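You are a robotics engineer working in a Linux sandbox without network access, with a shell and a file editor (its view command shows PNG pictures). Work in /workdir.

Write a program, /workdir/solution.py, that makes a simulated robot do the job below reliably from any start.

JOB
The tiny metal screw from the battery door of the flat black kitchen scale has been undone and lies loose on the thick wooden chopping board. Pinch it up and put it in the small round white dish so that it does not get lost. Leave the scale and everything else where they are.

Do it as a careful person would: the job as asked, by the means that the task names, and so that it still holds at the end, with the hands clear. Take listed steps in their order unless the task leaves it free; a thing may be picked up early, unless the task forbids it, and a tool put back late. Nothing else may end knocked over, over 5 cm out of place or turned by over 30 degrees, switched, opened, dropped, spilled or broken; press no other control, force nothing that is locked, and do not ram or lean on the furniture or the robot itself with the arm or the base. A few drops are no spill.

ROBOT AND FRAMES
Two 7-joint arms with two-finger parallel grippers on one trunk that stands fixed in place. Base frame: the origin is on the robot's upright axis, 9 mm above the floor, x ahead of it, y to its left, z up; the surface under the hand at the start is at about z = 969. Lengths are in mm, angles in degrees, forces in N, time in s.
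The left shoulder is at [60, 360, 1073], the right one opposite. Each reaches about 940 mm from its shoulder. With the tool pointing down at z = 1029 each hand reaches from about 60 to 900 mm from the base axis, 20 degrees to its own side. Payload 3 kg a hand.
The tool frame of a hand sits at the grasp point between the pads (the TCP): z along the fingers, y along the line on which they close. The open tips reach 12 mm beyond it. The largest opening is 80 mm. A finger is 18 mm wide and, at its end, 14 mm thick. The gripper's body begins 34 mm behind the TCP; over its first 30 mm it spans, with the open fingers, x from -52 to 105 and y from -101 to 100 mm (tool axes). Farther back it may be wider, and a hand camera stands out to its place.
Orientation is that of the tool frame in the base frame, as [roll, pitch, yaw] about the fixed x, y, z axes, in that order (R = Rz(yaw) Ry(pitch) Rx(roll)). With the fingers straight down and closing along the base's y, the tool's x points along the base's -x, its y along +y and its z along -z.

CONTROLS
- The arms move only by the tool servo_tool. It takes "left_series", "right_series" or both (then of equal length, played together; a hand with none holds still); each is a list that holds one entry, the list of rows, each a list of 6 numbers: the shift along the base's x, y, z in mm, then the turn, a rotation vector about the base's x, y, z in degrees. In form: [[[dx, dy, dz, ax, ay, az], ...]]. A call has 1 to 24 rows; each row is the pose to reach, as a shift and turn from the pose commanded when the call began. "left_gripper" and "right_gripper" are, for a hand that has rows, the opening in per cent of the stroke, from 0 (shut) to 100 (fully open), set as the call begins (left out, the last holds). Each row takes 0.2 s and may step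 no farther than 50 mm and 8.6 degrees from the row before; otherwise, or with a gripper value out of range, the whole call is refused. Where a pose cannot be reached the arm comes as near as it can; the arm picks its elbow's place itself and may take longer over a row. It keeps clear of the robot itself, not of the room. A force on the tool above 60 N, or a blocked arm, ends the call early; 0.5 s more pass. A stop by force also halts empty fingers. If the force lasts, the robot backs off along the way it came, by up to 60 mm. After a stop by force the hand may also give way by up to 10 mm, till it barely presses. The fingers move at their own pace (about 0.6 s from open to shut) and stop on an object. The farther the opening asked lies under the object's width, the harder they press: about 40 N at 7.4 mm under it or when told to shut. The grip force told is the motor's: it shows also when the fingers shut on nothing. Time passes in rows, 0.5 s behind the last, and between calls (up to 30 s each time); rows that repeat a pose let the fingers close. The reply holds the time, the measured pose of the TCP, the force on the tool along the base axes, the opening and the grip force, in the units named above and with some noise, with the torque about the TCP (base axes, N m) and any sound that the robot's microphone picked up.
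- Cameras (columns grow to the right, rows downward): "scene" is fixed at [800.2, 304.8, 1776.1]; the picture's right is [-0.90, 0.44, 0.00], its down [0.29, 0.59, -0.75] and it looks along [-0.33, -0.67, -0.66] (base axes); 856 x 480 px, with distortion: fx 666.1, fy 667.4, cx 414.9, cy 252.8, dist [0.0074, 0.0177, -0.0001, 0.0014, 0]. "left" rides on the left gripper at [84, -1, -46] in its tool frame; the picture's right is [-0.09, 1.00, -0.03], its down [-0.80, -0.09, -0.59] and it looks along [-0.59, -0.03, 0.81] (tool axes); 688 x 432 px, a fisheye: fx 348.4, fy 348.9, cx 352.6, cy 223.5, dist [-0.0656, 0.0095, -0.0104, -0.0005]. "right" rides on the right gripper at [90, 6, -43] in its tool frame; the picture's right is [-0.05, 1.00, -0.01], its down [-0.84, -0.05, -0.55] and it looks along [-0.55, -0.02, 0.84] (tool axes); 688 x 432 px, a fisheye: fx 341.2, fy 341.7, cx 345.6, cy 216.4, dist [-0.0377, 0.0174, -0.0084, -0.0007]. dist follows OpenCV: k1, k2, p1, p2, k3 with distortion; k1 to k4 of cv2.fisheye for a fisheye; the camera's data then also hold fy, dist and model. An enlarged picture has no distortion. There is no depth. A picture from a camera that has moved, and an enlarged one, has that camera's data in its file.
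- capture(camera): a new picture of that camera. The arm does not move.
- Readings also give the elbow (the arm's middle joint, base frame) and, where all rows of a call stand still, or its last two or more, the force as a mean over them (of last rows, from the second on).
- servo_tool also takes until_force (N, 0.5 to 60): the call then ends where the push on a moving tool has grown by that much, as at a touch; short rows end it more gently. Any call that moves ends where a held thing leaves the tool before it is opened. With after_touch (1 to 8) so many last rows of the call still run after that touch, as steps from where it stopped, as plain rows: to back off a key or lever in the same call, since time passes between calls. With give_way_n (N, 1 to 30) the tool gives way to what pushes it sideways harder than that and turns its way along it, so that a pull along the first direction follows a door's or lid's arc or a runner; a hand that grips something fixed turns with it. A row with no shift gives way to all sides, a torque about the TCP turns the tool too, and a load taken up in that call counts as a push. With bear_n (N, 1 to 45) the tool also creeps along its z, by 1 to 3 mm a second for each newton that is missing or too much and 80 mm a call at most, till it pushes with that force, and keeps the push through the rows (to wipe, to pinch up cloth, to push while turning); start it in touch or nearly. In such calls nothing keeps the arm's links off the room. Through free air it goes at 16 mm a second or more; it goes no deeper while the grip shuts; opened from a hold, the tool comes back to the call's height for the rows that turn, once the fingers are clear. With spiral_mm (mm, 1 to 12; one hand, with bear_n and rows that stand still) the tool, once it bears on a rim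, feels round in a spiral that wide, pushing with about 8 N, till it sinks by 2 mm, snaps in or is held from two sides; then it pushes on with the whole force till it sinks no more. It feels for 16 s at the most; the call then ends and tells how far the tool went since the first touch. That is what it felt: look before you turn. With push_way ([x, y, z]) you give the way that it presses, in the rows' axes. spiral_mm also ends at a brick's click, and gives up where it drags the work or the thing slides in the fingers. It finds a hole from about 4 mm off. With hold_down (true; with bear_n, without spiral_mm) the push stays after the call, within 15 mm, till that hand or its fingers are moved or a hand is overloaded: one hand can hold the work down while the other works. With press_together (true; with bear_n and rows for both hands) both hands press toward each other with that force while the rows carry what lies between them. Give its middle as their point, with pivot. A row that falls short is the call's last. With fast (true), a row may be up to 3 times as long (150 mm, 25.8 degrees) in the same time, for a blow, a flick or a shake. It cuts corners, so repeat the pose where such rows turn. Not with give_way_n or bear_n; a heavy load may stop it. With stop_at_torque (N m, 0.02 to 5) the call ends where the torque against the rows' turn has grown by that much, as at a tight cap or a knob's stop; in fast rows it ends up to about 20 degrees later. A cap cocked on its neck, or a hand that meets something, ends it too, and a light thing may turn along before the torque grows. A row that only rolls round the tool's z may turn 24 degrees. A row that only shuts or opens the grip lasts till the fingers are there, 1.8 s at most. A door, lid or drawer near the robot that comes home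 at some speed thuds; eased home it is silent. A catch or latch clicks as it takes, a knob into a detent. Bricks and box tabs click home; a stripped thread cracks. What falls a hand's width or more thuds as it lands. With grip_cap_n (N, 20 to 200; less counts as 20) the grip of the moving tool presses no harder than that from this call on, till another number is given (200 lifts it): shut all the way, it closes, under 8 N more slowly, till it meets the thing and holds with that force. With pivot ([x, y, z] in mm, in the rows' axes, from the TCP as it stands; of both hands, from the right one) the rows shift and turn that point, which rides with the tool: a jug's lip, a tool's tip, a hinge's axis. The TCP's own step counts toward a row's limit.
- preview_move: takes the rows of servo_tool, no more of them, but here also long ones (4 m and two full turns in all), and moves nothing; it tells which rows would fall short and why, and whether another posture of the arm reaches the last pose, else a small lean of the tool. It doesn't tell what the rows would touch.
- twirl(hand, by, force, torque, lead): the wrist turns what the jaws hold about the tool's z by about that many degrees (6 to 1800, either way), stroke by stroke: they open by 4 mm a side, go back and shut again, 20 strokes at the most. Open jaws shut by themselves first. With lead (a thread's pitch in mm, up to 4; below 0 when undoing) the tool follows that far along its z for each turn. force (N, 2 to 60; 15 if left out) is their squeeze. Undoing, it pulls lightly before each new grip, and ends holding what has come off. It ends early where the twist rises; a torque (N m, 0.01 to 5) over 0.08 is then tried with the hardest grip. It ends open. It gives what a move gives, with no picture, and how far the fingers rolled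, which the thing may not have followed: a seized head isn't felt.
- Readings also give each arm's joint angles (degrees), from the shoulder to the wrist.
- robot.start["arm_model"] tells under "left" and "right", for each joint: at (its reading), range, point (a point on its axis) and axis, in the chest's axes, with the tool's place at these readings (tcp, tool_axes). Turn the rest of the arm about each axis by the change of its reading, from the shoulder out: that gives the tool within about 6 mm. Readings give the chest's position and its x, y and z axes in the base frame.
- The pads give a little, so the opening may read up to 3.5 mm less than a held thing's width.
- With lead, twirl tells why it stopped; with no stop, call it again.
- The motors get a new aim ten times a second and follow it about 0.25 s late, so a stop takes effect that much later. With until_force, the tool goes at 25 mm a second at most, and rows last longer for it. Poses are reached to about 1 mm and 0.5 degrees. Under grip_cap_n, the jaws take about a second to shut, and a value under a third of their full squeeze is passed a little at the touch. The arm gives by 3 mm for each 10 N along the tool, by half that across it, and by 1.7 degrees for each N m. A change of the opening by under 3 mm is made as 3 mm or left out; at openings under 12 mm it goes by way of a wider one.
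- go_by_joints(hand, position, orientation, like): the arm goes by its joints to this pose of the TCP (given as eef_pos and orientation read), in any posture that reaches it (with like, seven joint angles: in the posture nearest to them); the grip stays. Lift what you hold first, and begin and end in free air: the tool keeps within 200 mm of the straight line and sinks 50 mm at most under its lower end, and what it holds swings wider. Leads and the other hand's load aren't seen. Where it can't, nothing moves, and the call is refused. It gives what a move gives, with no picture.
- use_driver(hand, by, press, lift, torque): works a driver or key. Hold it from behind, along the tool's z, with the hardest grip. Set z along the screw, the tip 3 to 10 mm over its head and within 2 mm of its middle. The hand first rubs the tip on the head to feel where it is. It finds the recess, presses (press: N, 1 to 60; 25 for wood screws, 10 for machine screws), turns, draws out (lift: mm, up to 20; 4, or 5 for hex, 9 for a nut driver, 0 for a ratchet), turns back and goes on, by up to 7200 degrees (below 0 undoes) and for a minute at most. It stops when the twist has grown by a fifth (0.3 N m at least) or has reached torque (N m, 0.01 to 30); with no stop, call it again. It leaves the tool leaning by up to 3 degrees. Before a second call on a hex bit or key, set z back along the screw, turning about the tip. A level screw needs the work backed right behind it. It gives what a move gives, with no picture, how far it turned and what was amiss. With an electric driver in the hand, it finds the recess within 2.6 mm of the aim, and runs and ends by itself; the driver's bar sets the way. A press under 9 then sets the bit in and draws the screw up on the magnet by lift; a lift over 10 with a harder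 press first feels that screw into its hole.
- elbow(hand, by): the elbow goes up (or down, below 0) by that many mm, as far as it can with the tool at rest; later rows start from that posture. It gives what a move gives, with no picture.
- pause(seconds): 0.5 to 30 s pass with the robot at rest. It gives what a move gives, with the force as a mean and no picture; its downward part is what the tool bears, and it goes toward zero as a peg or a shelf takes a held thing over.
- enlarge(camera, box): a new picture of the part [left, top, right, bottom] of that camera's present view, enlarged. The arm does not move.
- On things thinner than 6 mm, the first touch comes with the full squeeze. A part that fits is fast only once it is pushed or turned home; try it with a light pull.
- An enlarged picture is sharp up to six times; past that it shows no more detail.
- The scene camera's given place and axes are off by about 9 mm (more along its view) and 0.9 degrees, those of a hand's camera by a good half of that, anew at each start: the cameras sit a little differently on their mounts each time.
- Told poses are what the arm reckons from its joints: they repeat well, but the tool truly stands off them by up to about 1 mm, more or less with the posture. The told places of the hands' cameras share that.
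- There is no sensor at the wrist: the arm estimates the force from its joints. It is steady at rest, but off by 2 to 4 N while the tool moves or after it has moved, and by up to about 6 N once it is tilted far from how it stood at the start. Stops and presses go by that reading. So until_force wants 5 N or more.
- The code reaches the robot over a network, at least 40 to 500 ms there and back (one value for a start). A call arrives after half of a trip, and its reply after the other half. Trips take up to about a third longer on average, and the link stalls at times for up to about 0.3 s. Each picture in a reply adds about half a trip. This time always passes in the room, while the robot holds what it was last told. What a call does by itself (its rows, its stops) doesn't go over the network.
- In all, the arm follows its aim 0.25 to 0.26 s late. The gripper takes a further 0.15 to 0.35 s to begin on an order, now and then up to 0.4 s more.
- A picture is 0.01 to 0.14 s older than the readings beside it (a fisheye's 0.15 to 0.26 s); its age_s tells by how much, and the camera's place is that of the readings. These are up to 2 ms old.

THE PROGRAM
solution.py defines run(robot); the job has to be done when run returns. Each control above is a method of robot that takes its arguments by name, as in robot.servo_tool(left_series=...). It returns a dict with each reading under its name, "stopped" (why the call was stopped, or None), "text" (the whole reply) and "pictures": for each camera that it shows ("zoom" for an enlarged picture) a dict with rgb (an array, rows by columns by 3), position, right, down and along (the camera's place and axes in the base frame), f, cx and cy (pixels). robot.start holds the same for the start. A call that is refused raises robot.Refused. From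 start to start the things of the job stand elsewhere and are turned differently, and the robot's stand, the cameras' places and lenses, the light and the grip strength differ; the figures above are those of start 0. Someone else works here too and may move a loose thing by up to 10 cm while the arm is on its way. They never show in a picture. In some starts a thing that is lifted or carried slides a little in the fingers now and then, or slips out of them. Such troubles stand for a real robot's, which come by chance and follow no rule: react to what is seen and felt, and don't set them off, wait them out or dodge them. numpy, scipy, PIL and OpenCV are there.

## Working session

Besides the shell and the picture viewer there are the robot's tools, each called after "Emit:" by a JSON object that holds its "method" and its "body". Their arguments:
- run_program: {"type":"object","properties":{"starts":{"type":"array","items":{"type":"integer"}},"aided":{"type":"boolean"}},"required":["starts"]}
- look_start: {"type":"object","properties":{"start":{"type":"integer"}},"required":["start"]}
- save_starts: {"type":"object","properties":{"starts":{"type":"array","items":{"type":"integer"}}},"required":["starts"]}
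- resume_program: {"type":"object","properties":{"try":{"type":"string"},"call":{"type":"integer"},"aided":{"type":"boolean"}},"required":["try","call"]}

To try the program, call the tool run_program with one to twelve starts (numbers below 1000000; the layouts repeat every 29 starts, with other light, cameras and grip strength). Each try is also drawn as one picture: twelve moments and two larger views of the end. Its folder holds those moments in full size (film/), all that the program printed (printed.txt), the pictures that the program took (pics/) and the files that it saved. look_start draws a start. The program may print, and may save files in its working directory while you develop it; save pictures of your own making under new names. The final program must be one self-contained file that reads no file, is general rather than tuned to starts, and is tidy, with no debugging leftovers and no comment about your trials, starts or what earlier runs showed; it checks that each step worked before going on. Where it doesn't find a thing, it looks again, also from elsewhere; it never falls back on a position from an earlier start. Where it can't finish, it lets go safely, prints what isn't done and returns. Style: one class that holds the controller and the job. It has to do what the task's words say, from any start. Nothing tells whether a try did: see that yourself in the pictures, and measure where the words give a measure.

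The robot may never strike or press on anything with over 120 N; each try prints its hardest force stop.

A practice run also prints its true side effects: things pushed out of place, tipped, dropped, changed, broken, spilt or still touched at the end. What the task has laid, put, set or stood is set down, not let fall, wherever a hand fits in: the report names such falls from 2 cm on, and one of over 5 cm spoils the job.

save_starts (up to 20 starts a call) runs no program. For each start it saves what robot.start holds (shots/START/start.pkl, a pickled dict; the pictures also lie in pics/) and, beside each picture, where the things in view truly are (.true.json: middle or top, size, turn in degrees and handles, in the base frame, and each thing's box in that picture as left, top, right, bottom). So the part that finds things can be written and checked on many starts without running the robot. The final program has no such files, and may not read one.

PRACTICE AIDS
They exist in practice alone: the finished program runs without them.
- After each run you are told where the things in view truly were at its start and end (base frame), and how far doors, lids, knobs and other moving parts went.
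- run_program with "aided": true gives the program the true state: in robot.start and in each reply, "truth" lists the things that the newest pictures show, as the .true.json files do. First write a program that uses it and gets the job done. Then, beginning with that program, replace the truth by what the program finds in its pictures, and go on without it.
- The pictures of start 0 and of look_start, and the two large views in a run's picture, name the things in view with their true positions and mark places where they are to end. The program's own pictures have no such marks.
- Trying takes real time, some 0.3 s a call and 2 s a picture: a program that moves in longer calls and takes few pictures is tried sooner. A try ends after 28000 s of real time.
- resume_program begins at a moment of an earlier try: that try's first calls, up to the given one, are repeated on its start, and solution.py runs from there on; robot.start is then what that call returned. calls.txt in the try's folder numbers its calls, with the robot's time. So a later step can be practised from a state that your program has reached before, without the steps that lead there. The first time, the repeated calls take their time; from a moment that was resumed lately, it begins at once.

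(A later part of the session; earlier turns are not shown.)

View /workdir/v/m0.png

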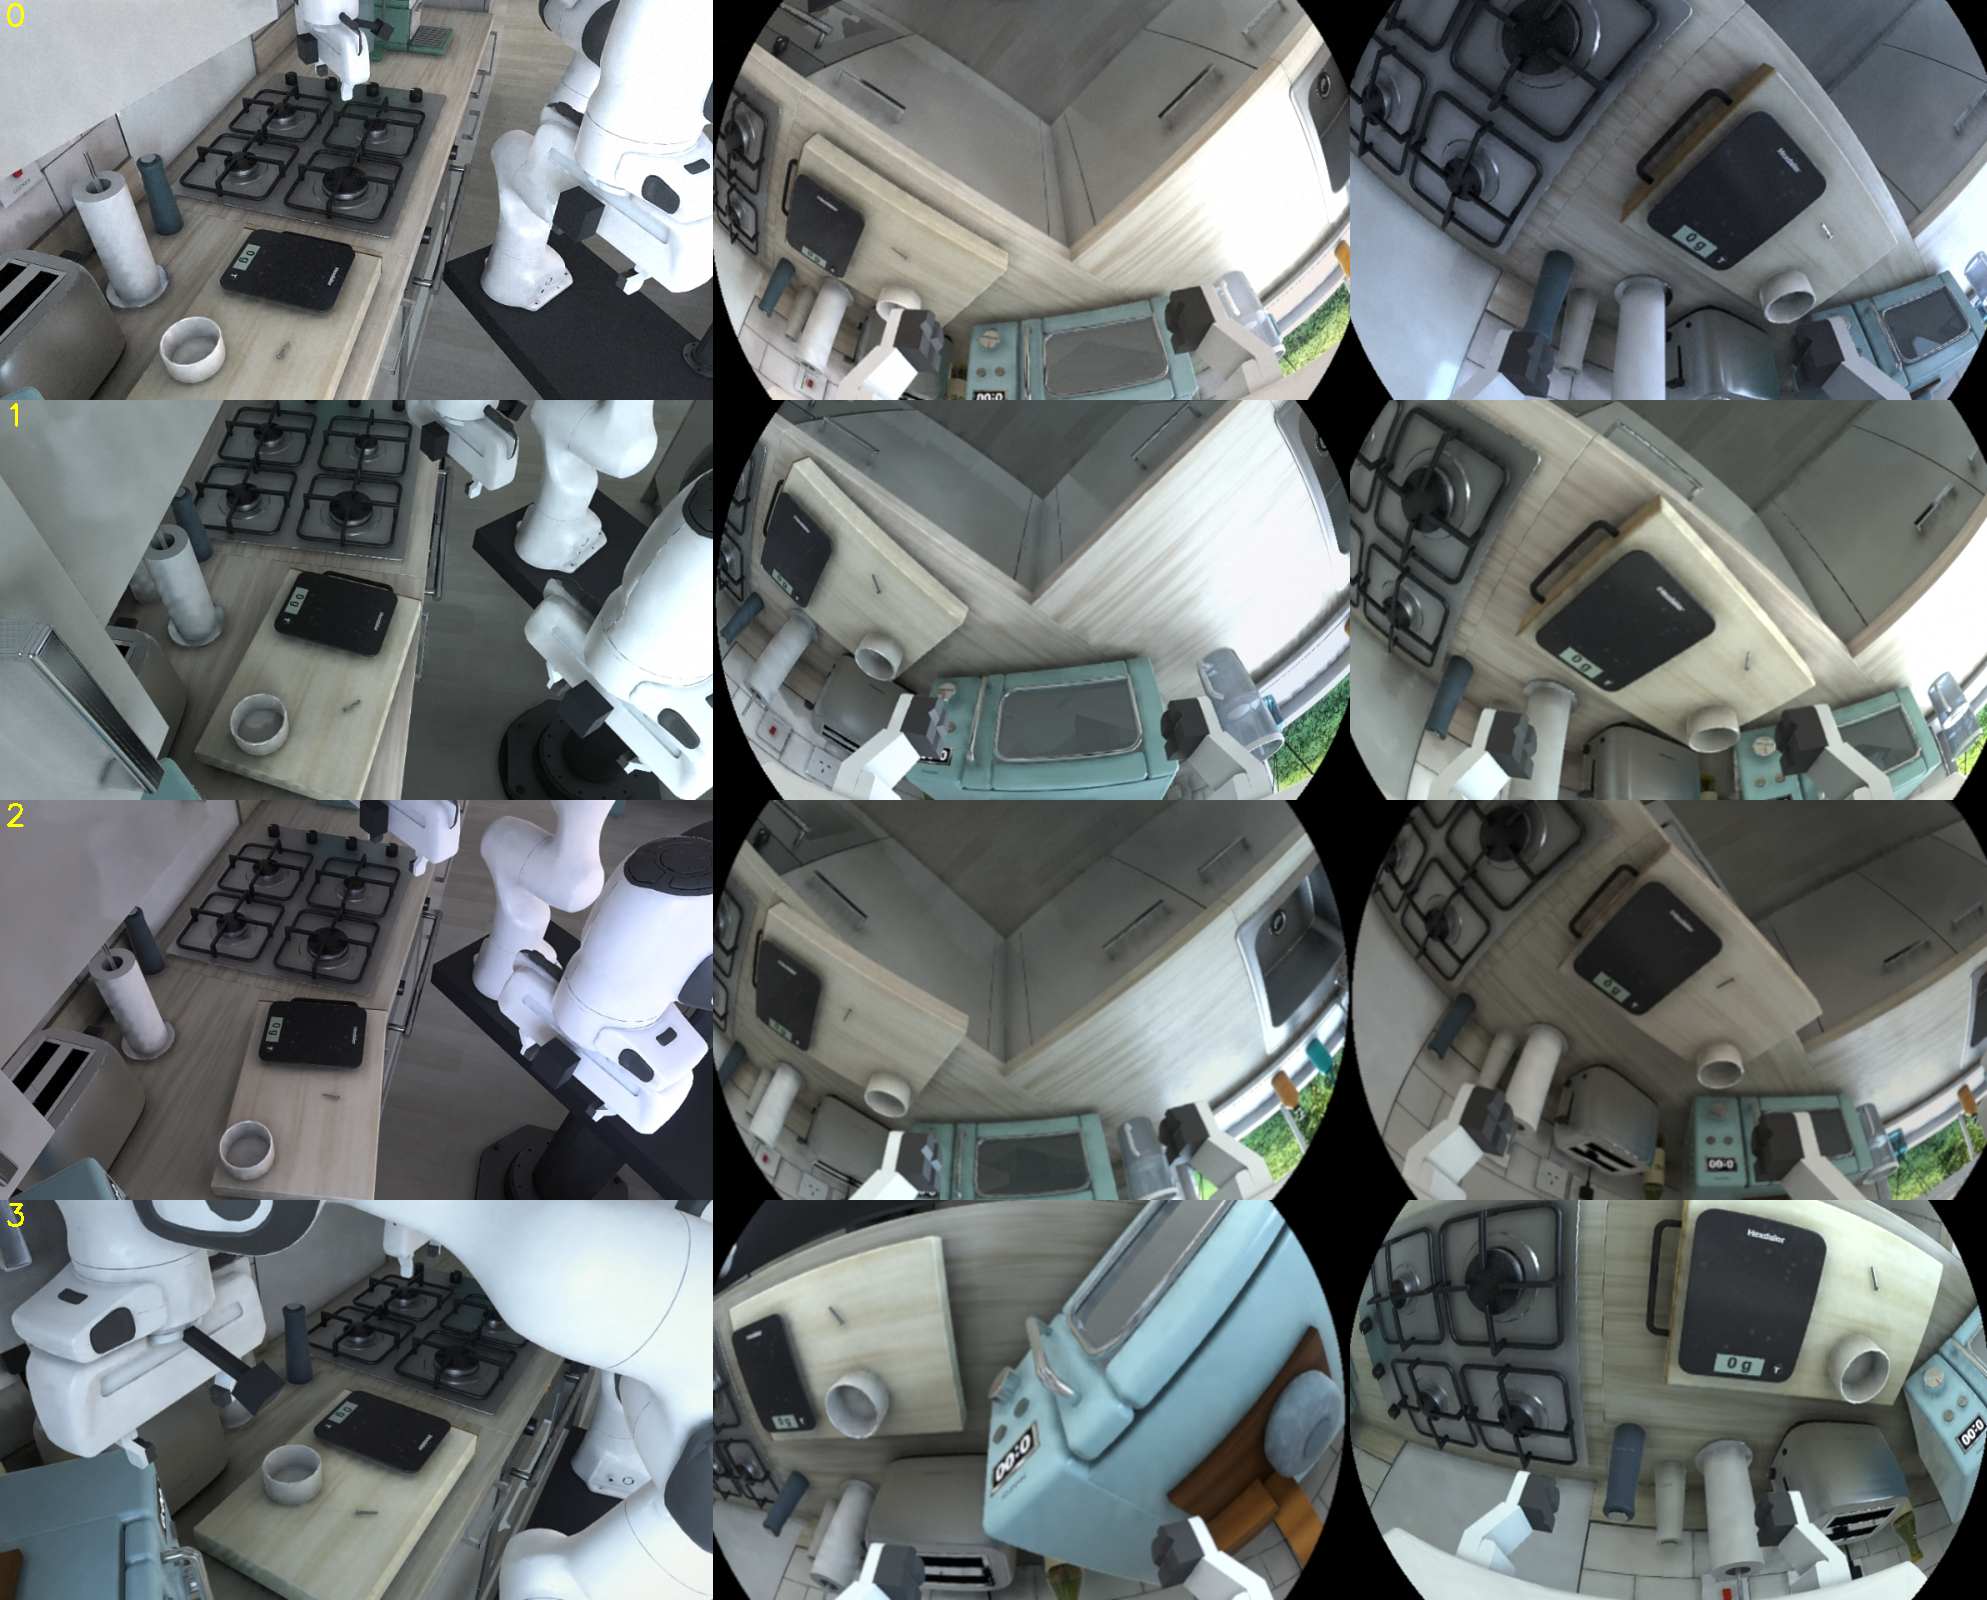

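View /workdir/v/m4.png

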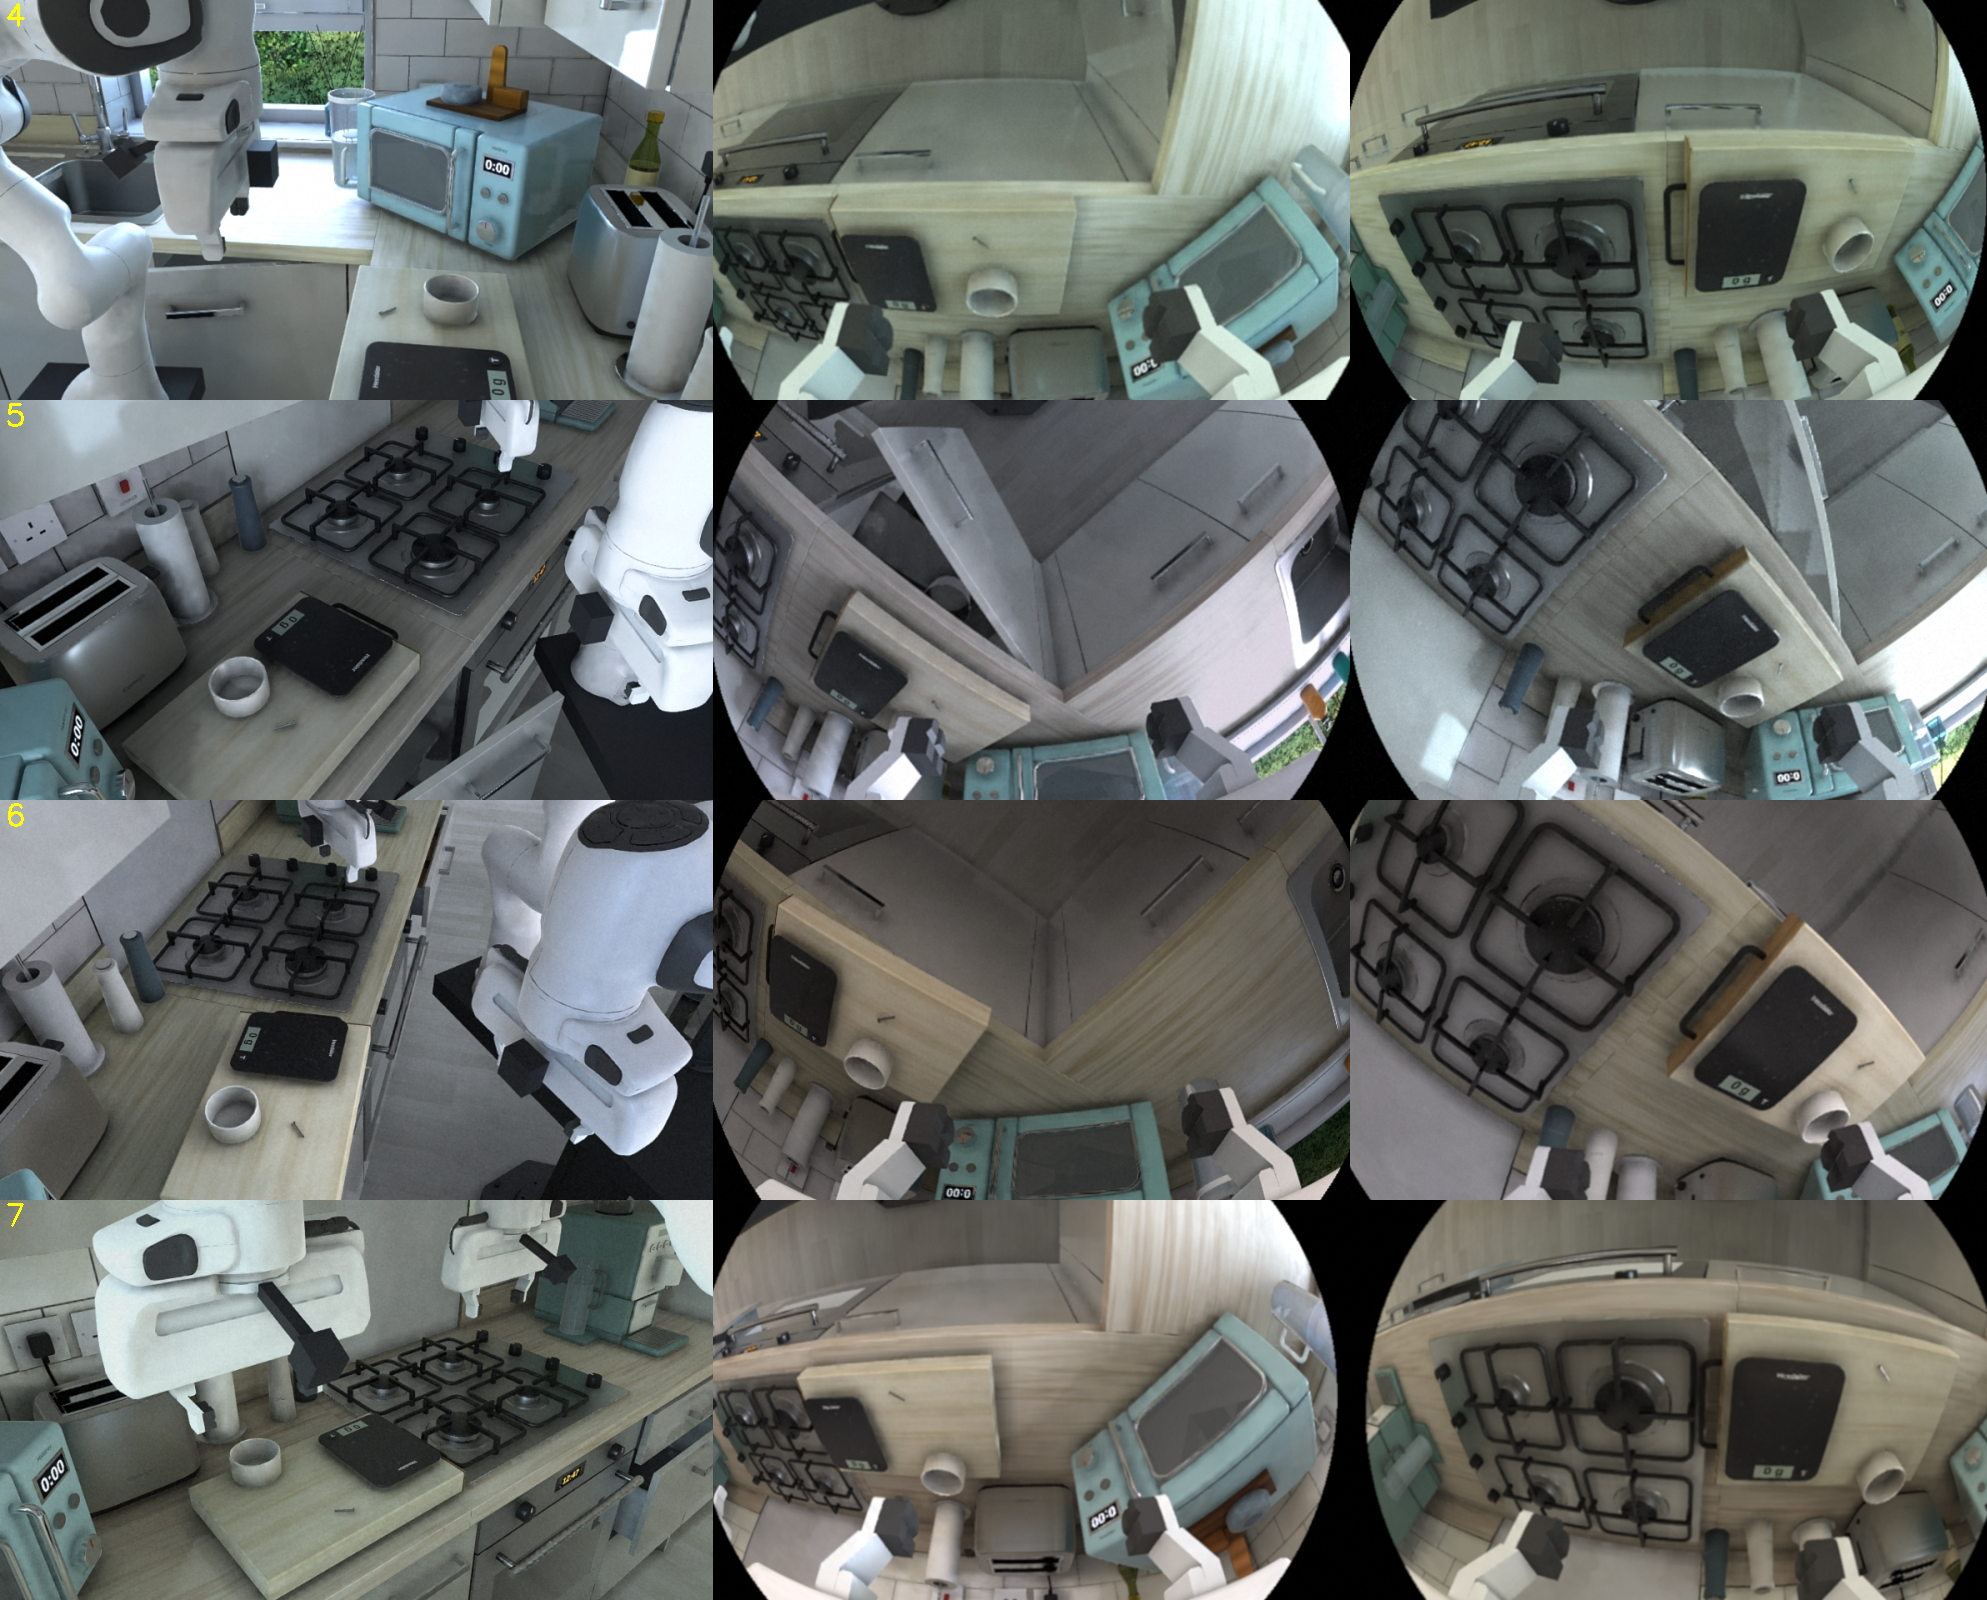

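Emit:
{"method": "save_starts", "body": {"starts": [20,21,22,23,24,25,26,27,28,29,30,31,32,33,34,35,36,37,38,39]}}

```text
shots/20: start.pkl, pics/000_scene.true.json, pics/000_right.true.json, pics/000_left.true.json
shots/21: start.pkl, pics/000_scene.true.json, pics/000_right.true.json, pics/000_left.true.json
shots/22: start.pkl, pics/000_scene.true.json, pics/000_right.true.json, pics/000_left.true.json
shots/23: start.pkl, pics/000_scene.true.json, pics/000_right.true.json, pics/000_left.true.json
shots/24: start.pkl, pics/000_scene.true.json, pics/000_right.true.json, pics/000_left.true.json
shots/25: start.pkl, pics/000_scene.true.json, pics/000_right.true.json, pics/000_left.true.json
shots/26: start.pkl, pics/000_scene.true.json, pics/000_right.true.json, pics/000_left.true.json
shots/27: start.pkl, pics/000_scene.true.json, pics/000_right.true.json, pics/000_left.true.json
shots/28: start.pkl, pics/000_scene.true.json, pics/000_right.true.json, pics/000_left.true.json
shots/29: start.pkl, pics/000_scene.true.json, pics/000_right.true.json, pics/000_left.true.json
shots/30: start.pkl, pics/000_scene.true.json, pics/000_right.true.json, pics/000_left.true.json
shots/31: start.pkl, pics/000_scene.true.json, pics/000_right.true.json, pics/000_left.true.json
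shots/32: start.pkl, pics/000_scene.true.json, pics/000_right.true.json, pics/000_left.true.json
shots/33: start.pkl, pics/000_scene.true.json, pics/000_right.true.json, pics/000_left.true.json
shots/34: start.pkl, pics/000_scene.true.json, pics/000_right.true.json, pics/000_left.true.json
shots/35: start.pkl, pics/000_scene.true.json, pics/000_right.true.json, pics/000_left.true.json
shots/36: start.pkl, pics/000_scene.true.json, pics/000_right.true.json, pics/000_left.true.json
shots/37: start.pkl, pics/000_scene.true.json, pics/000_right.true.json, pics/000_left.true.json
shots/38: start.pkl, pics/000_scene.true.json, pics/000_right.true.json, pics/000_left.true.json
shots/39: start.pkl, pics/000_scene.true.json, pics/000_right.true.json, pics/000_left.true.json
```

```bash
cd /workdir && cat > tl.py <<'E'
import pickle,json,glob,numpy as np,cv2
def load(s):
    d=pickle.load(open(f'/workdir/shots/{s}/start.pkl','rb'))
    th={}
    for c in ['scene','left','right']:
        for t in json.load(open(f'/workdir/shots/{s}/pics/000_{c}.true.json'))['things']:
            th.setdefault(t['name'],t)
    return d,th
E
python3 -c "
from tl import *
for s in range(40):
    d,th=load(s)
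    sc=th.get('screw');r=th.get('ramekin');k=th.get('kitchen scale');b=th.get('chopping board')
    f=lambda t:([int(x) for x in t['centre']],int(t['yaw'])) if t else None
    dist=np.hypot(*(np.array(sc['centre'])-r['centre'])[:2]) if sc and r else -1
    print(s,np.round(d['left_eef_pos']).astype(int),np.round(d['right_eef_pos']).astype(int),'S',f(sc),sc and sc['tilt'],'R',f(r),r and r['size'][0],'K',f(k),'d=%.0f'%dist,[n for n in th if n not in('screw','ramekin','kitchen scale','chopping board') and 'size' in th[n]])
"
python3 -c "
from tl import *
for g,ss in enumerate([range(8,20),range(20,32)]):
    ims=[]
    for s in ss:
        d,th=load(s)
        r=cv2.resize(d['pictures']['scene']['rgb'],(642,360),interpolation=cv2.INTER_AREA); cv2.putText(r,str(s),(5,25),0,1,(255,255,0),2); ims.append(r)
    cv2.imwrite(f'v/s{g}.png',np.vstack([np.hstack(ims[i:i+3]) for i in range(0,12,3)])[...,::-1])
"
```

```text
0 [ 408   47 1372] [ 462 -468 1343] S ([678, -227, 1031], -50) 2 R ([807, -276, 1052], -38) 95.0 K ([606, -379, 1037], 46) d=138 []
1 [ 594  113 1225] [ 466 -282 1204] S ([717, -156, 928], -84) 2 R ([857, -194, 946], 3) 85.0 K ([649, -323, 933], 41) d=145 []
2 [ 485   22 1190] [ 435 -349 1259] S ([621, -253, 899], 40) 2 R ([784, -238, 917], 107) 81.0 K ([576, -373, 904], 49) d=164 []
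3 [ 386  542 1377] [ 410   12 1338] S ([349, 289, 1038], -58) 2 R ([482, 297, 1058], 48) 94.0 K ([420, 113, 1044], 90) d=133 ['speaker', 'speaker stand', 'microwave', 'lid', 'electric pepper mill']
4 [ 275  400 1388] [ 409   23 1349] S ([576, 331, 1028], 128) 2 R ([683, 337, 1049], -73) 94.0 K ([645, 143, 1034], 86) d=107 []
5 [ 410   26 1347] [ 402 -359 1379] S ([776, -179, 1034], 96) 2 R ([839, -255, 1054], 20) 94.0 K ([692, -327, 1040], 42) d=99 []
6 [ 507  105 1195] [ 457 -423 1178] S ([679, -153, 909], -174) 2 R ([759, -216, 927], -155) 82.0 K ([619, -309, 915], 52) d=102 []
7 [ 388  458 1275] [ 523   12 1220] S ([571, 255, 927], 142) 2 R ([742, 314, 945], 76) 84.0 K ([660, 119, 932], 91) d=181 []
8 [ 464  140 1287] [ 550 -345 1277] S ([750, -99, 1008], -139) 2 R ([839, -68, 1028], 120) 92.0 K ([716, -269, 1014], 50) d=94 []
9 [ 441  507 1269] [ 482   49 1208] S ([605, 263, 934], -118) 2 R ([649, 369, 953], -104) 86.0 K ([667, 91, 939], 84) d=115 ['speaker']
10 [ 484   31 1281] [ 427 -390 1271] S ([611, -286, 920], 57) 2 R ([678, -196, 938], 126) 83.0 K ([577, -444, 925], 50) d=112 []
11 [ 560   16 1258] [ 417 -319 1258] S ([648, -255, 917], 16) 2 R ([734, -170, 934], -31) 83.0 K ([597, -386, 922], 40) d=121 []
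12 [ 478   84 1311] [ 514 -430 1370] S ([682, -227, 1051], 114) 2 R ([812, -173, 1072], -71) 95.0 K ([608, -399, 1057], 48) d=141 ['kitchen roll']
13 [ 339  482 1298] [ 481   59 1287] S ([561, 331, 1016], 164) 2 R ([714, 341, 1036], -64) 92.0 K ([650, 167, 1022], 91) d=153 []
14 [ 375  436 1338] [ 411   -7 1352] S ([628, 243, 1000], 99) 2 R ([679, 347, 1019], -76) 92.0 K None d=116 []
15 [ 408  -42 1328] [ 394 -404 1367] S ([601, -379, 1043], 23) 2 R ([712, -327, 1063], 56) 95.0 K ([520, -502, 1048], 39) d=123 []
16 [ 355  510 1315] [ 405   66 1288] S ([646, 408, 1028], 176) 2 R ([749, 414, 1048], 104) 94.0 K ([711, 218, 1034], 88) d=103 []
17 [ 485   18 1313] [ 458 -473 1320] S ([656, -256, 985], 113) 2 R ([802, -247, 1005], -145) 90.0 K ([600, -386, 991], 43) d=146 []
18 [ 560    9 1255] [ 385 -347 1210] S ([585, -193, 927], 96) 2 R ([653, -215, 946], 91) 84.0 K ([567, -328, 933], 57) d=71 []
19 [ 592   82 1251] [ 515 -398 1227] S ([662, -152, 930], -91) 2 R ([675, -85, 948], 70) 85.0 K ([614, -331, 935], 53) d=68 ['electric pepper mill']
20 [ 401  460 1283] [ 406   64 1269] S ([563, 280, 1005], -111) 2 R ([717, 358, 1025], 96) 92.0 K ([630, 128, 1011], 86) d=173 []
21 [ 410  -15 1317] [ 405 -386 1337] S ([593, -215, 1046], -121) 2 R ([722, -278, 1066], 164) 95.0 K ([556, -377, 1052], 47) d=144 []
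22 [ 411    9 1326] [ 371 -433 1372] S ([615, -328, 1035], 52) 2 R ([705, -237, 1055], 167) 93.0 K ([546, -496, 1041], 39) d=128 []
23 [ 393  428 1264] [ 406   61 1308] S ([567, 291, 946], -74) 2 R ([574, 378, 965], 15) 85.0 K ([613, 117, 951], 82) d=87 []
24 [ 476   91 1345] [ 409 -318 1372] S ([721, -268, 1024], -123) 2 R ([775, -195, 1044], 60) 94.0 K ([666, -408, 1030], 42) d=91 []
25 [ 477   87 1357] [ 572 -365 1330] S ([678, -205, 1008], -168) 2 R ([799, -161, 1028], -47) 91.0 K ([618, -355, 1014], 36) d=129 ['kitchen roll']
26 [ 455  519 1162] [ 481   62 1260] S ([581, 287, 900], -99) 2 R ([561, 345, 917], 111) 81.0 K ([674, 161, 905], 100) d=61 ['speaker', 'speaker stand', 'microwave']
27 [ 548  109 1221] [ 491 -374 1218] S ([636, -155, 924], -65) 2 R ([766, -152, 942], 14) 83.0 K ([568, -319, 929], 49) d=130 []
28 [ 452  340 1156] [ 530  -59 1244] S ([633, 208, 904], 23) 30 R ([754, 219, 922], -20) 82.0 K ([674, 63, 909], 83) d=121 []
29 [ 484   37 1310] [ 476 -346 1372] S ([678, -227, 1031], -50) 2 R ([807, -276, 1052], -38) 95.0 K ([606, -379, 1037], 46) d=138 []
30 [ 616  117 1248] [ 509 -311 1206] S ([717, -156, 928], -84) 2 R ([857, -194, 946], 3) 85.0 K ([649, -323, 933], 41) d=145 []
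31 [ 567   40 1248] [ 508 -443 1232] S ([621, -253, 899], 40) 2 R ([784, -238, 917], 107) 81.0 K ([576, -373, 904], 49) d=164 ['kitchen roll']
32 [ 330  430 1387] [ 330   62 1353] S ([349, 289, 1038], -58) 2 R ([482, 297, 1058], 48) 94.0 K ([420, 113, 1044], 90) d=133 ['speaker', 'speaker stand']
33 [ 315  448 1379] [ 336    5 1375] S ([576, 331, 1028], 128) 2 R ([683, 337, 1049], -72) 94.0 K None d=107 []
34 [ 407   51 1383] [ 411 -356 1321] S ([776, -178, 1034], 96) 2 R ([839, -255, 1054], 20) 94.0 K ([693, -327, 1040], 42) d=99 []
35 [ 596  120 1163] [ 508 -364 1177] S ([679, -153, 909], -174) 2 R ([759, -216, 927], -155) 82.0 K ([619, -310, 915], 52) d=102 []
36 [ 471  424 1286] [ 483   50 1272] S ([571, 255, 927], 142) 2 R ([742, 314, 945], 76) 84.0 K ([660, 119, 932], 91) d=181 []
37 [ 530  197 1282] [ 518 -350 1367] S ([750, -99, 1008], -139) 2 R ([839, -68, 1028], 120) 92.0 K ([716, -268, 1014], 50) d=94 []
38 [ 332  453 1230] [ 483   48 1230] S ([605, 262, 934], -118) 2 R ([649, 369, 953], -104) 86.0 K ([667, 90, 939], 84) d=116 []
39 [ 485   18 1281] [ 391 -353 1262] S ([611, -286, 920], 57) 2 R ([678, -196, 938], 126) 83.0 K ([577, -444, 925], 50) d=112 []
```

View /workdir/v/s0.png

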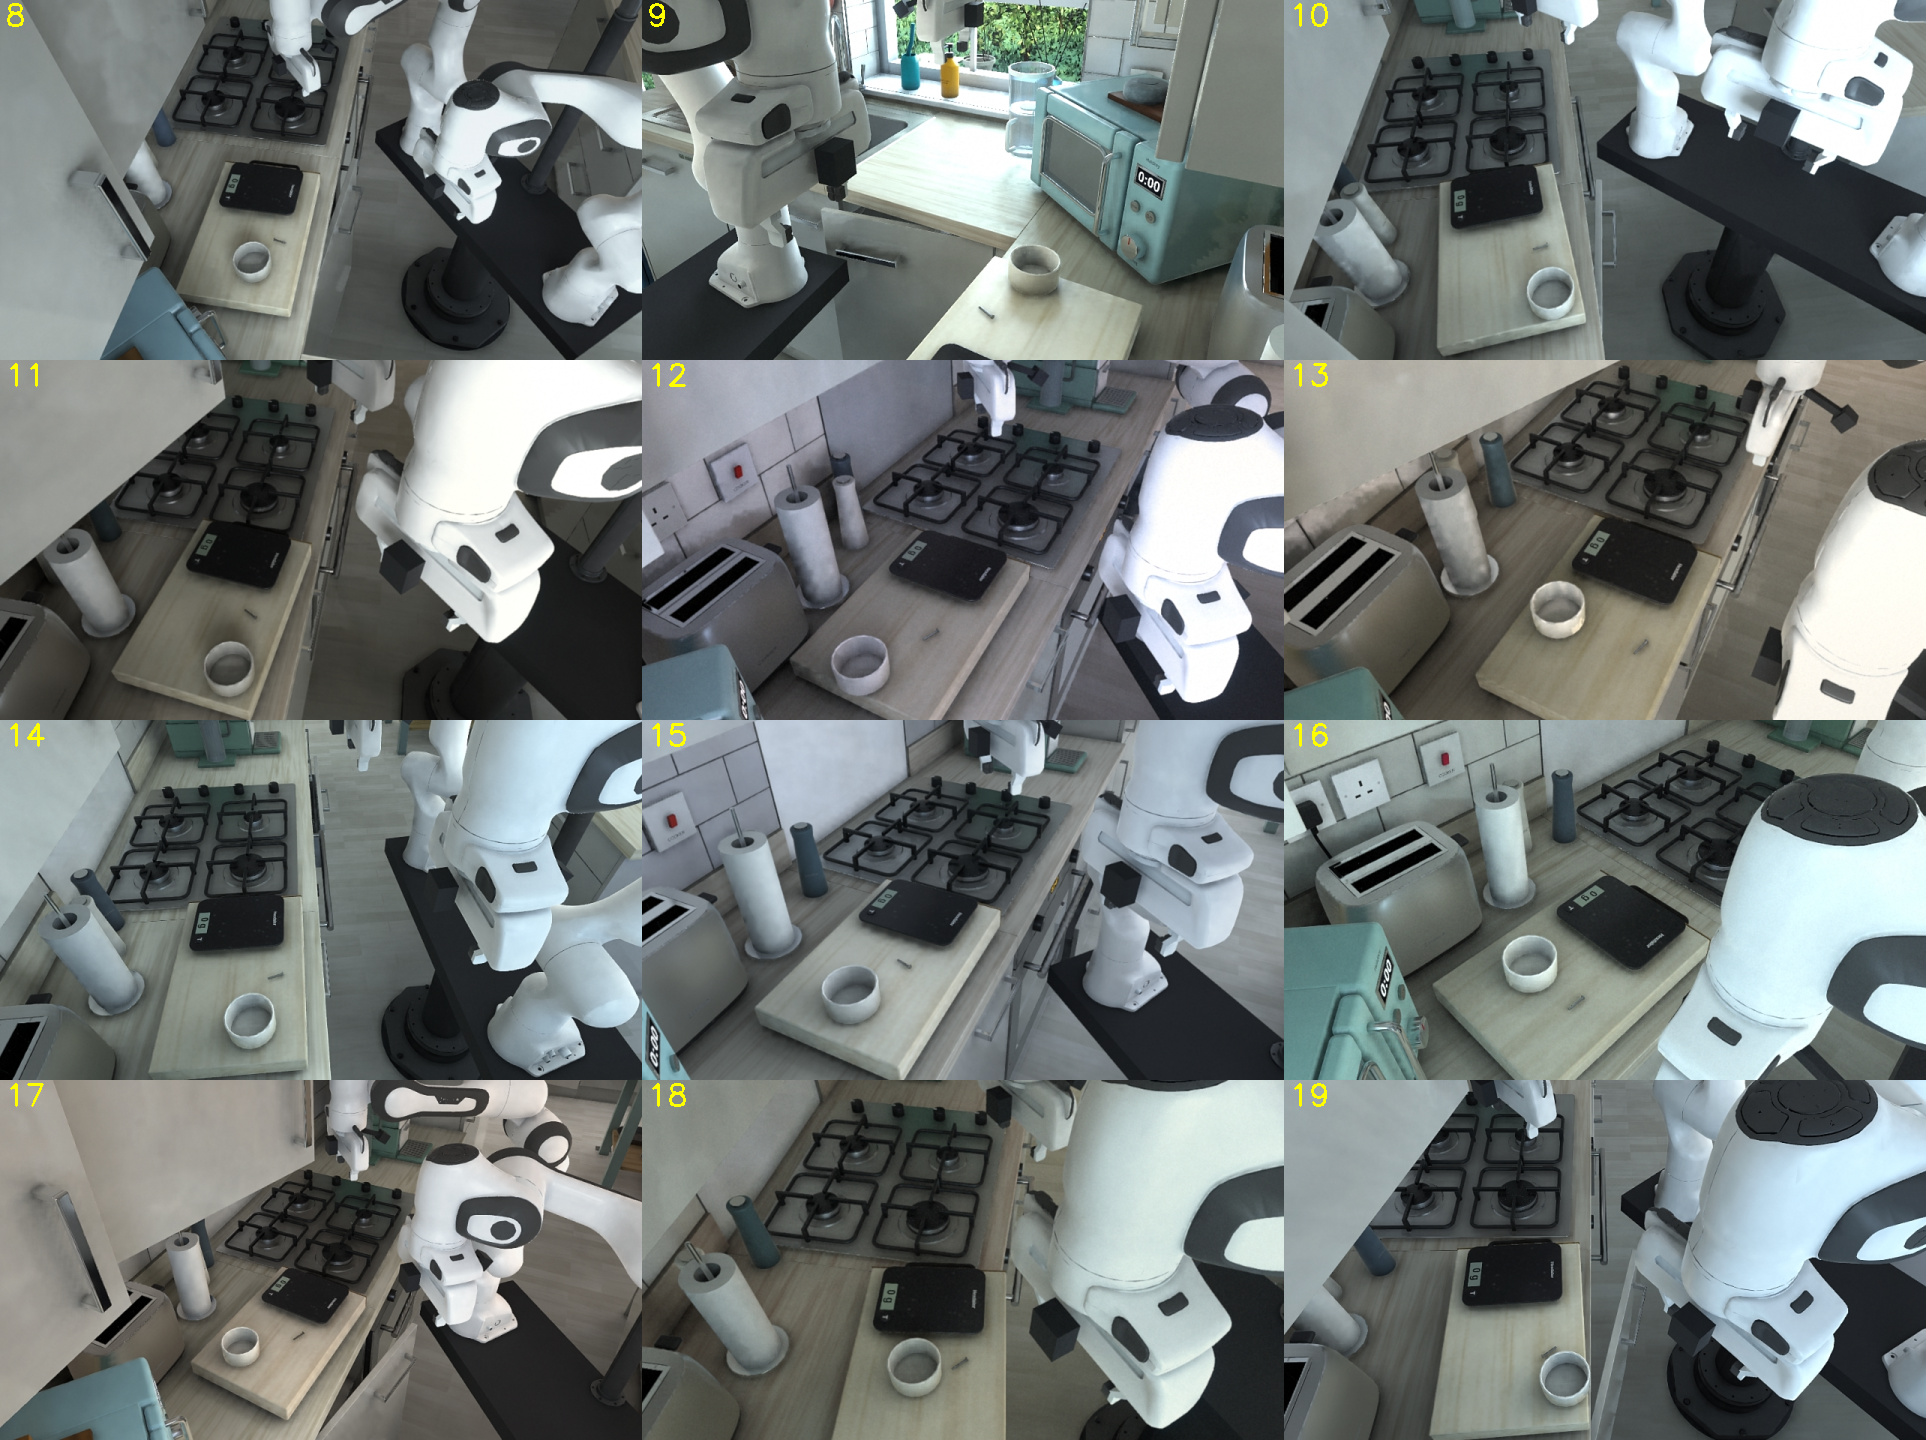

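View /workdir/v/s1.png

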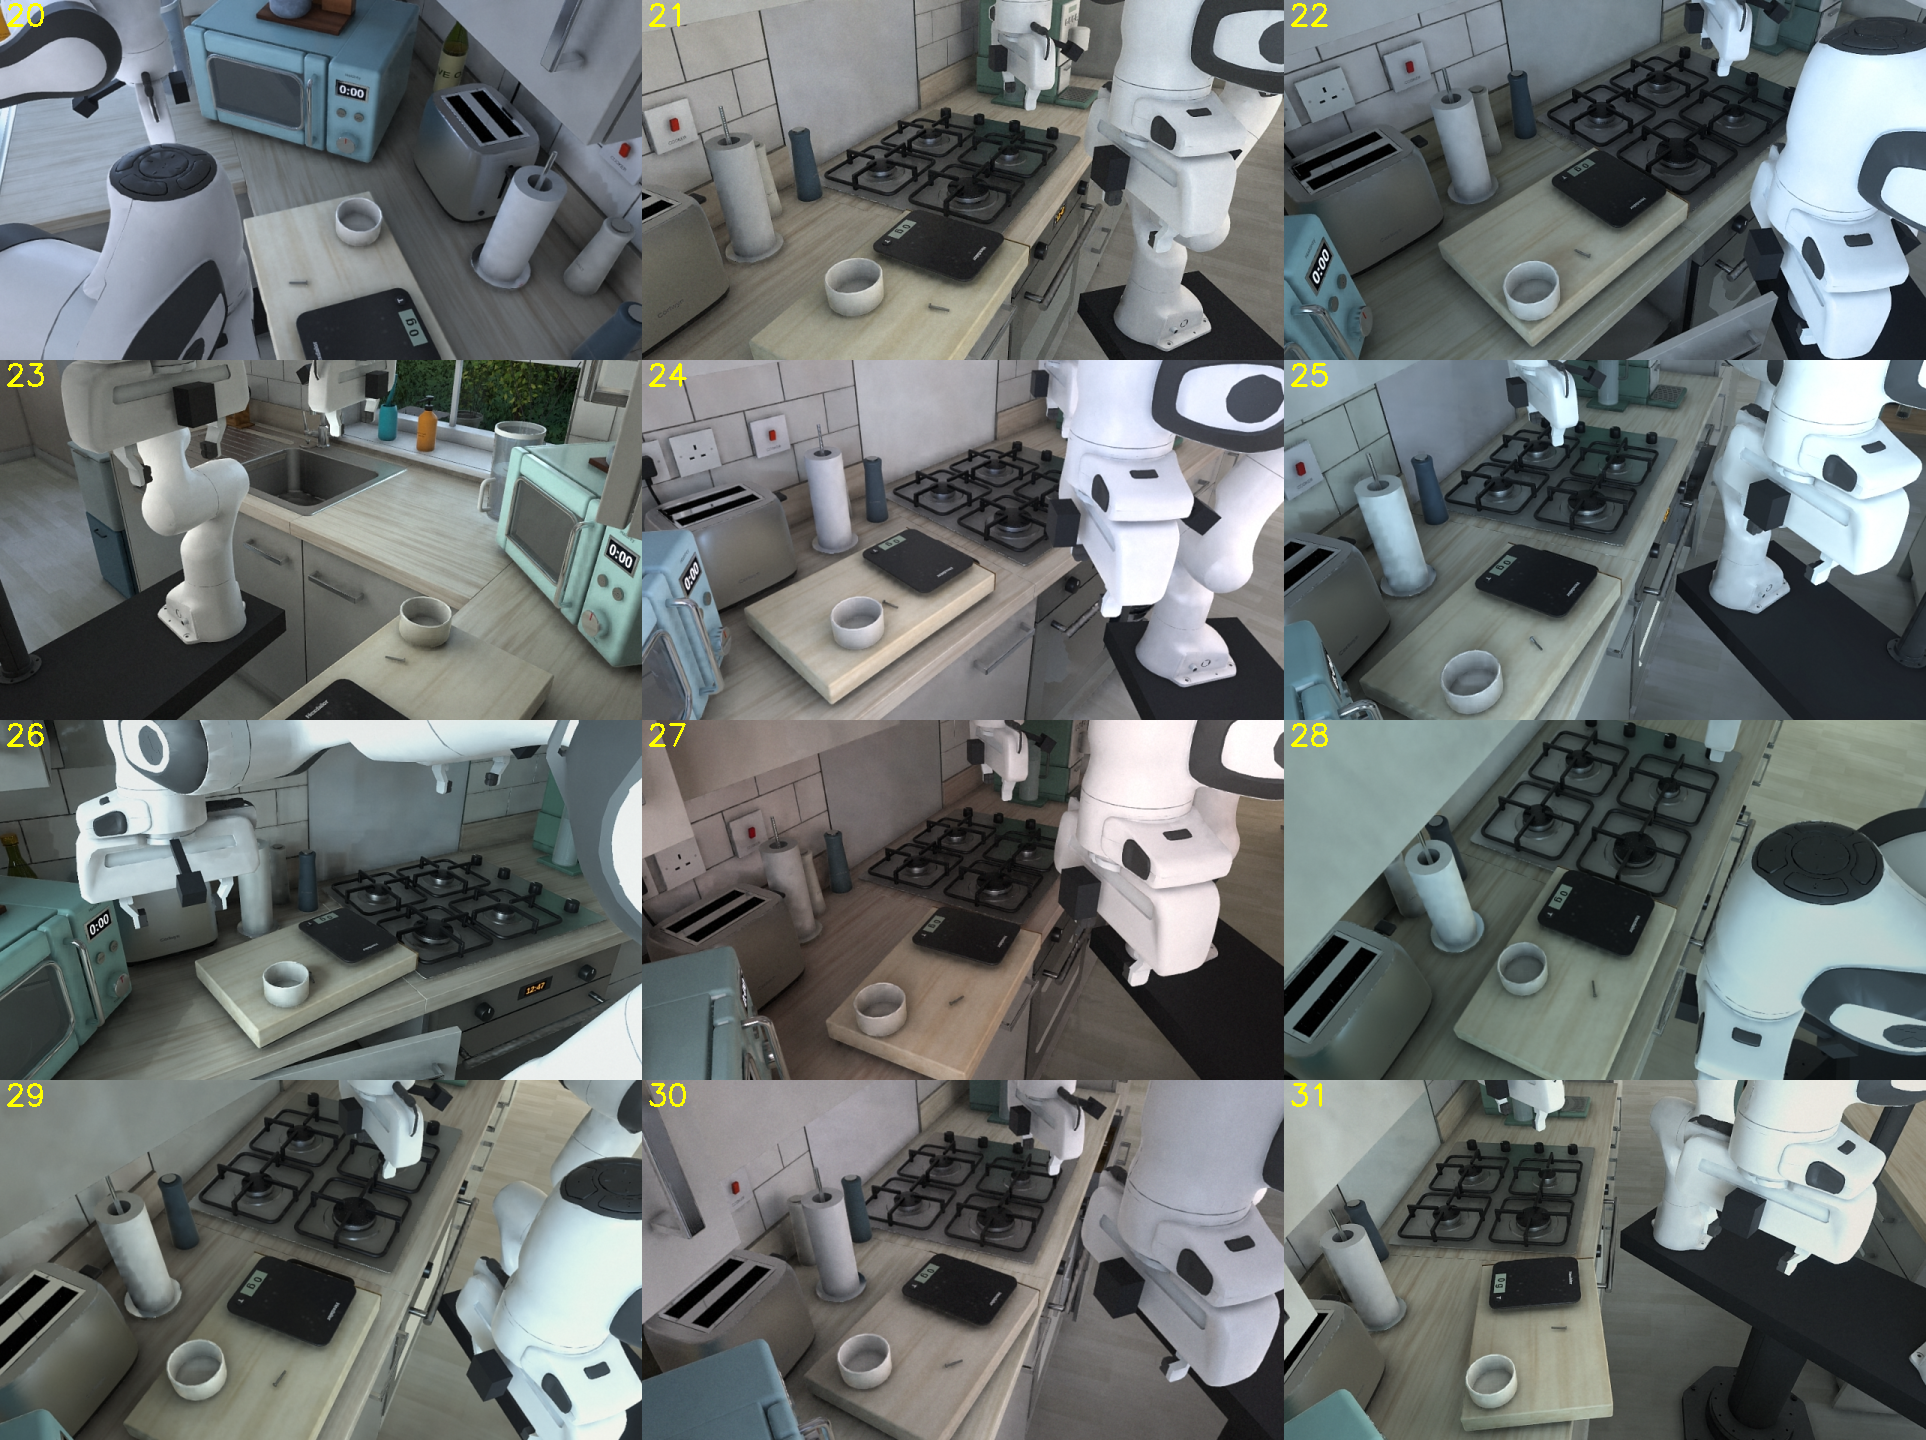

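```bash
cd /workdir && cat > solution.py <<'E'
import numpy as np, pickle
from scipy.spatial.transform import Rotation as Rot
LOG=[]
def down(yaw):
    return Rot.from_euler('z',yaw,degrees=True).as_matrix()@np.diag([-1.,1,-1])
class X:
    def __init__(s,robot):
        s.r=robot; s.last=robot.start
    def pose(s,h):
        return np.array(s.last[h+'_eef_pos']),Rot.from_euler('xyz',s.last[h+'_orientation'],degrees=True).as_matrix()
    def move(s,h,p,R,grip=None,step=35,hold=1,**kw):
        p0,R0=s.pose(h); d=np.array(p)-p0; w=Rot.from_matrix(R@R0.T).as_rotvec(degrees=True)
        n=int(max(1,np.ceil(np.linalg.norm(d)/step),np.ceil(np.linalg.norm(w)/7)))
        rows=[list(map(float,np.r_[d,w]*min(1,(i+1)/n))) for i in range(n+hold)]
        a={h+'_series':[rows]}
        if grip is not None:a[h+'_gripper']=grip/0.8
        s.last=s.r.servo_tool(**a,**kw)
        L=s.last
        print('move',np.round(p,1),'->',L[h+'_eef_pos'],L[h+'_orientation'],L[h+'_wrist_force'],L[h+'_opening'],L[h+'_grip_force'],L['stopped'],L['clock'],list(L['pictures']))
        LOG.append(('move',L))
        return L
    def cap(s,c,tag):
        L=s.r.capture(camera=c); LOG.append((tag,L)); return L
    def zoom(s,c,box,tag):
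        L=s.r.enlarge(camera=c,box=box); LOG.append((tag,L)); return L
def run(robot):
    x=X(robot)
    T=robot.start['truth']; print(type(T))
    th={t['name']:t for t in (T if isinstance(T,list) else T['things'])}
    S=np.array(th['screw']['centre']); D=np.array(th['ramekin']['centre']); zb=th['ramekin']['foot_top_z'][0]
    h='left' if S[1]>0 else 'right'
    L=x.move(h,[S[0]-30,S[1],zb+180],down(0)); print(L['text']); print(L.keys())
    L=x.cap(h,'survey'); print(L['text']); print(L.keys())
    yaw=(th['screw']['yaw']+90+90)%180-90
    x.move(h,[S[0],S[1],zb+90],down(yaw),hold=2)
    x.cap(h,'hover80')
    L=x.zoom(h,[244,150,444,350],'z'); print(L['text']); print({k:(v if k!='rgb' else v.shape) for k,v in L['pictures']['zoom'].items()})
    x.move(h,[S[0],S[1],zb+40],down(yaw),grip=24,hold=3)
    x.cap(h,'hover24')
    x.zoom(h,[244,230,444,430],'z')
    L=robot.preview_move(**{h+'_series':[[[100,0,0,0,0,0],[300,0,0,0,0,0]]]}); print(L)
    x.move(h,[S[0],S[1],zb+20],down(yaw))
    L=x.move(h,[S[0],S[1],zb+5],down(yaw),step=1,hold=0,until_force=6); print(L['text'])
    p,R=x.pose(h)
    for i in range(5):
        p,R=x.pose(h)
        x.move(h,p+[0,0,0.7],R,hold=2)
    p,R=x.pose(h)
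    x.zoom(h,[244,230,444,430],'z')
    L=x.move(h,p,R,grip=0,hold=5); print(L['text'])
    x.zoom(h,[244,230,444,430],'z')
    x.move(h,p+[0,0,65],R)
    x.cap(h,'held')
    x.zoom(h,[244,230,444,430],'z')
    x.move(h,[D[0]-8,D[1],p[2]+65],down(0))
    x.cap(h,'overdish')
    x.move(h,[D[0]-8,D[1],p[2]+15],down(0))
    L=x.move(h,[D[0]-8,D[1],p[2]-3],down(0),step=1,hold=0,until_force=6); print(L['text'])
    p,R=x.pose(h)
    x.move(h,p+[0,0,3],R)
    p,R=x.pose(h)
    x.move(h,p,R,grip=16,hold=4)
    x.cap('scene','indish')
    x.move(h,p+[0,0,90],R)
    x.cap(h,'after')
    pickle.dump(LOG,open('log.pkl','wb'))
E
```

```text
(no output)
```

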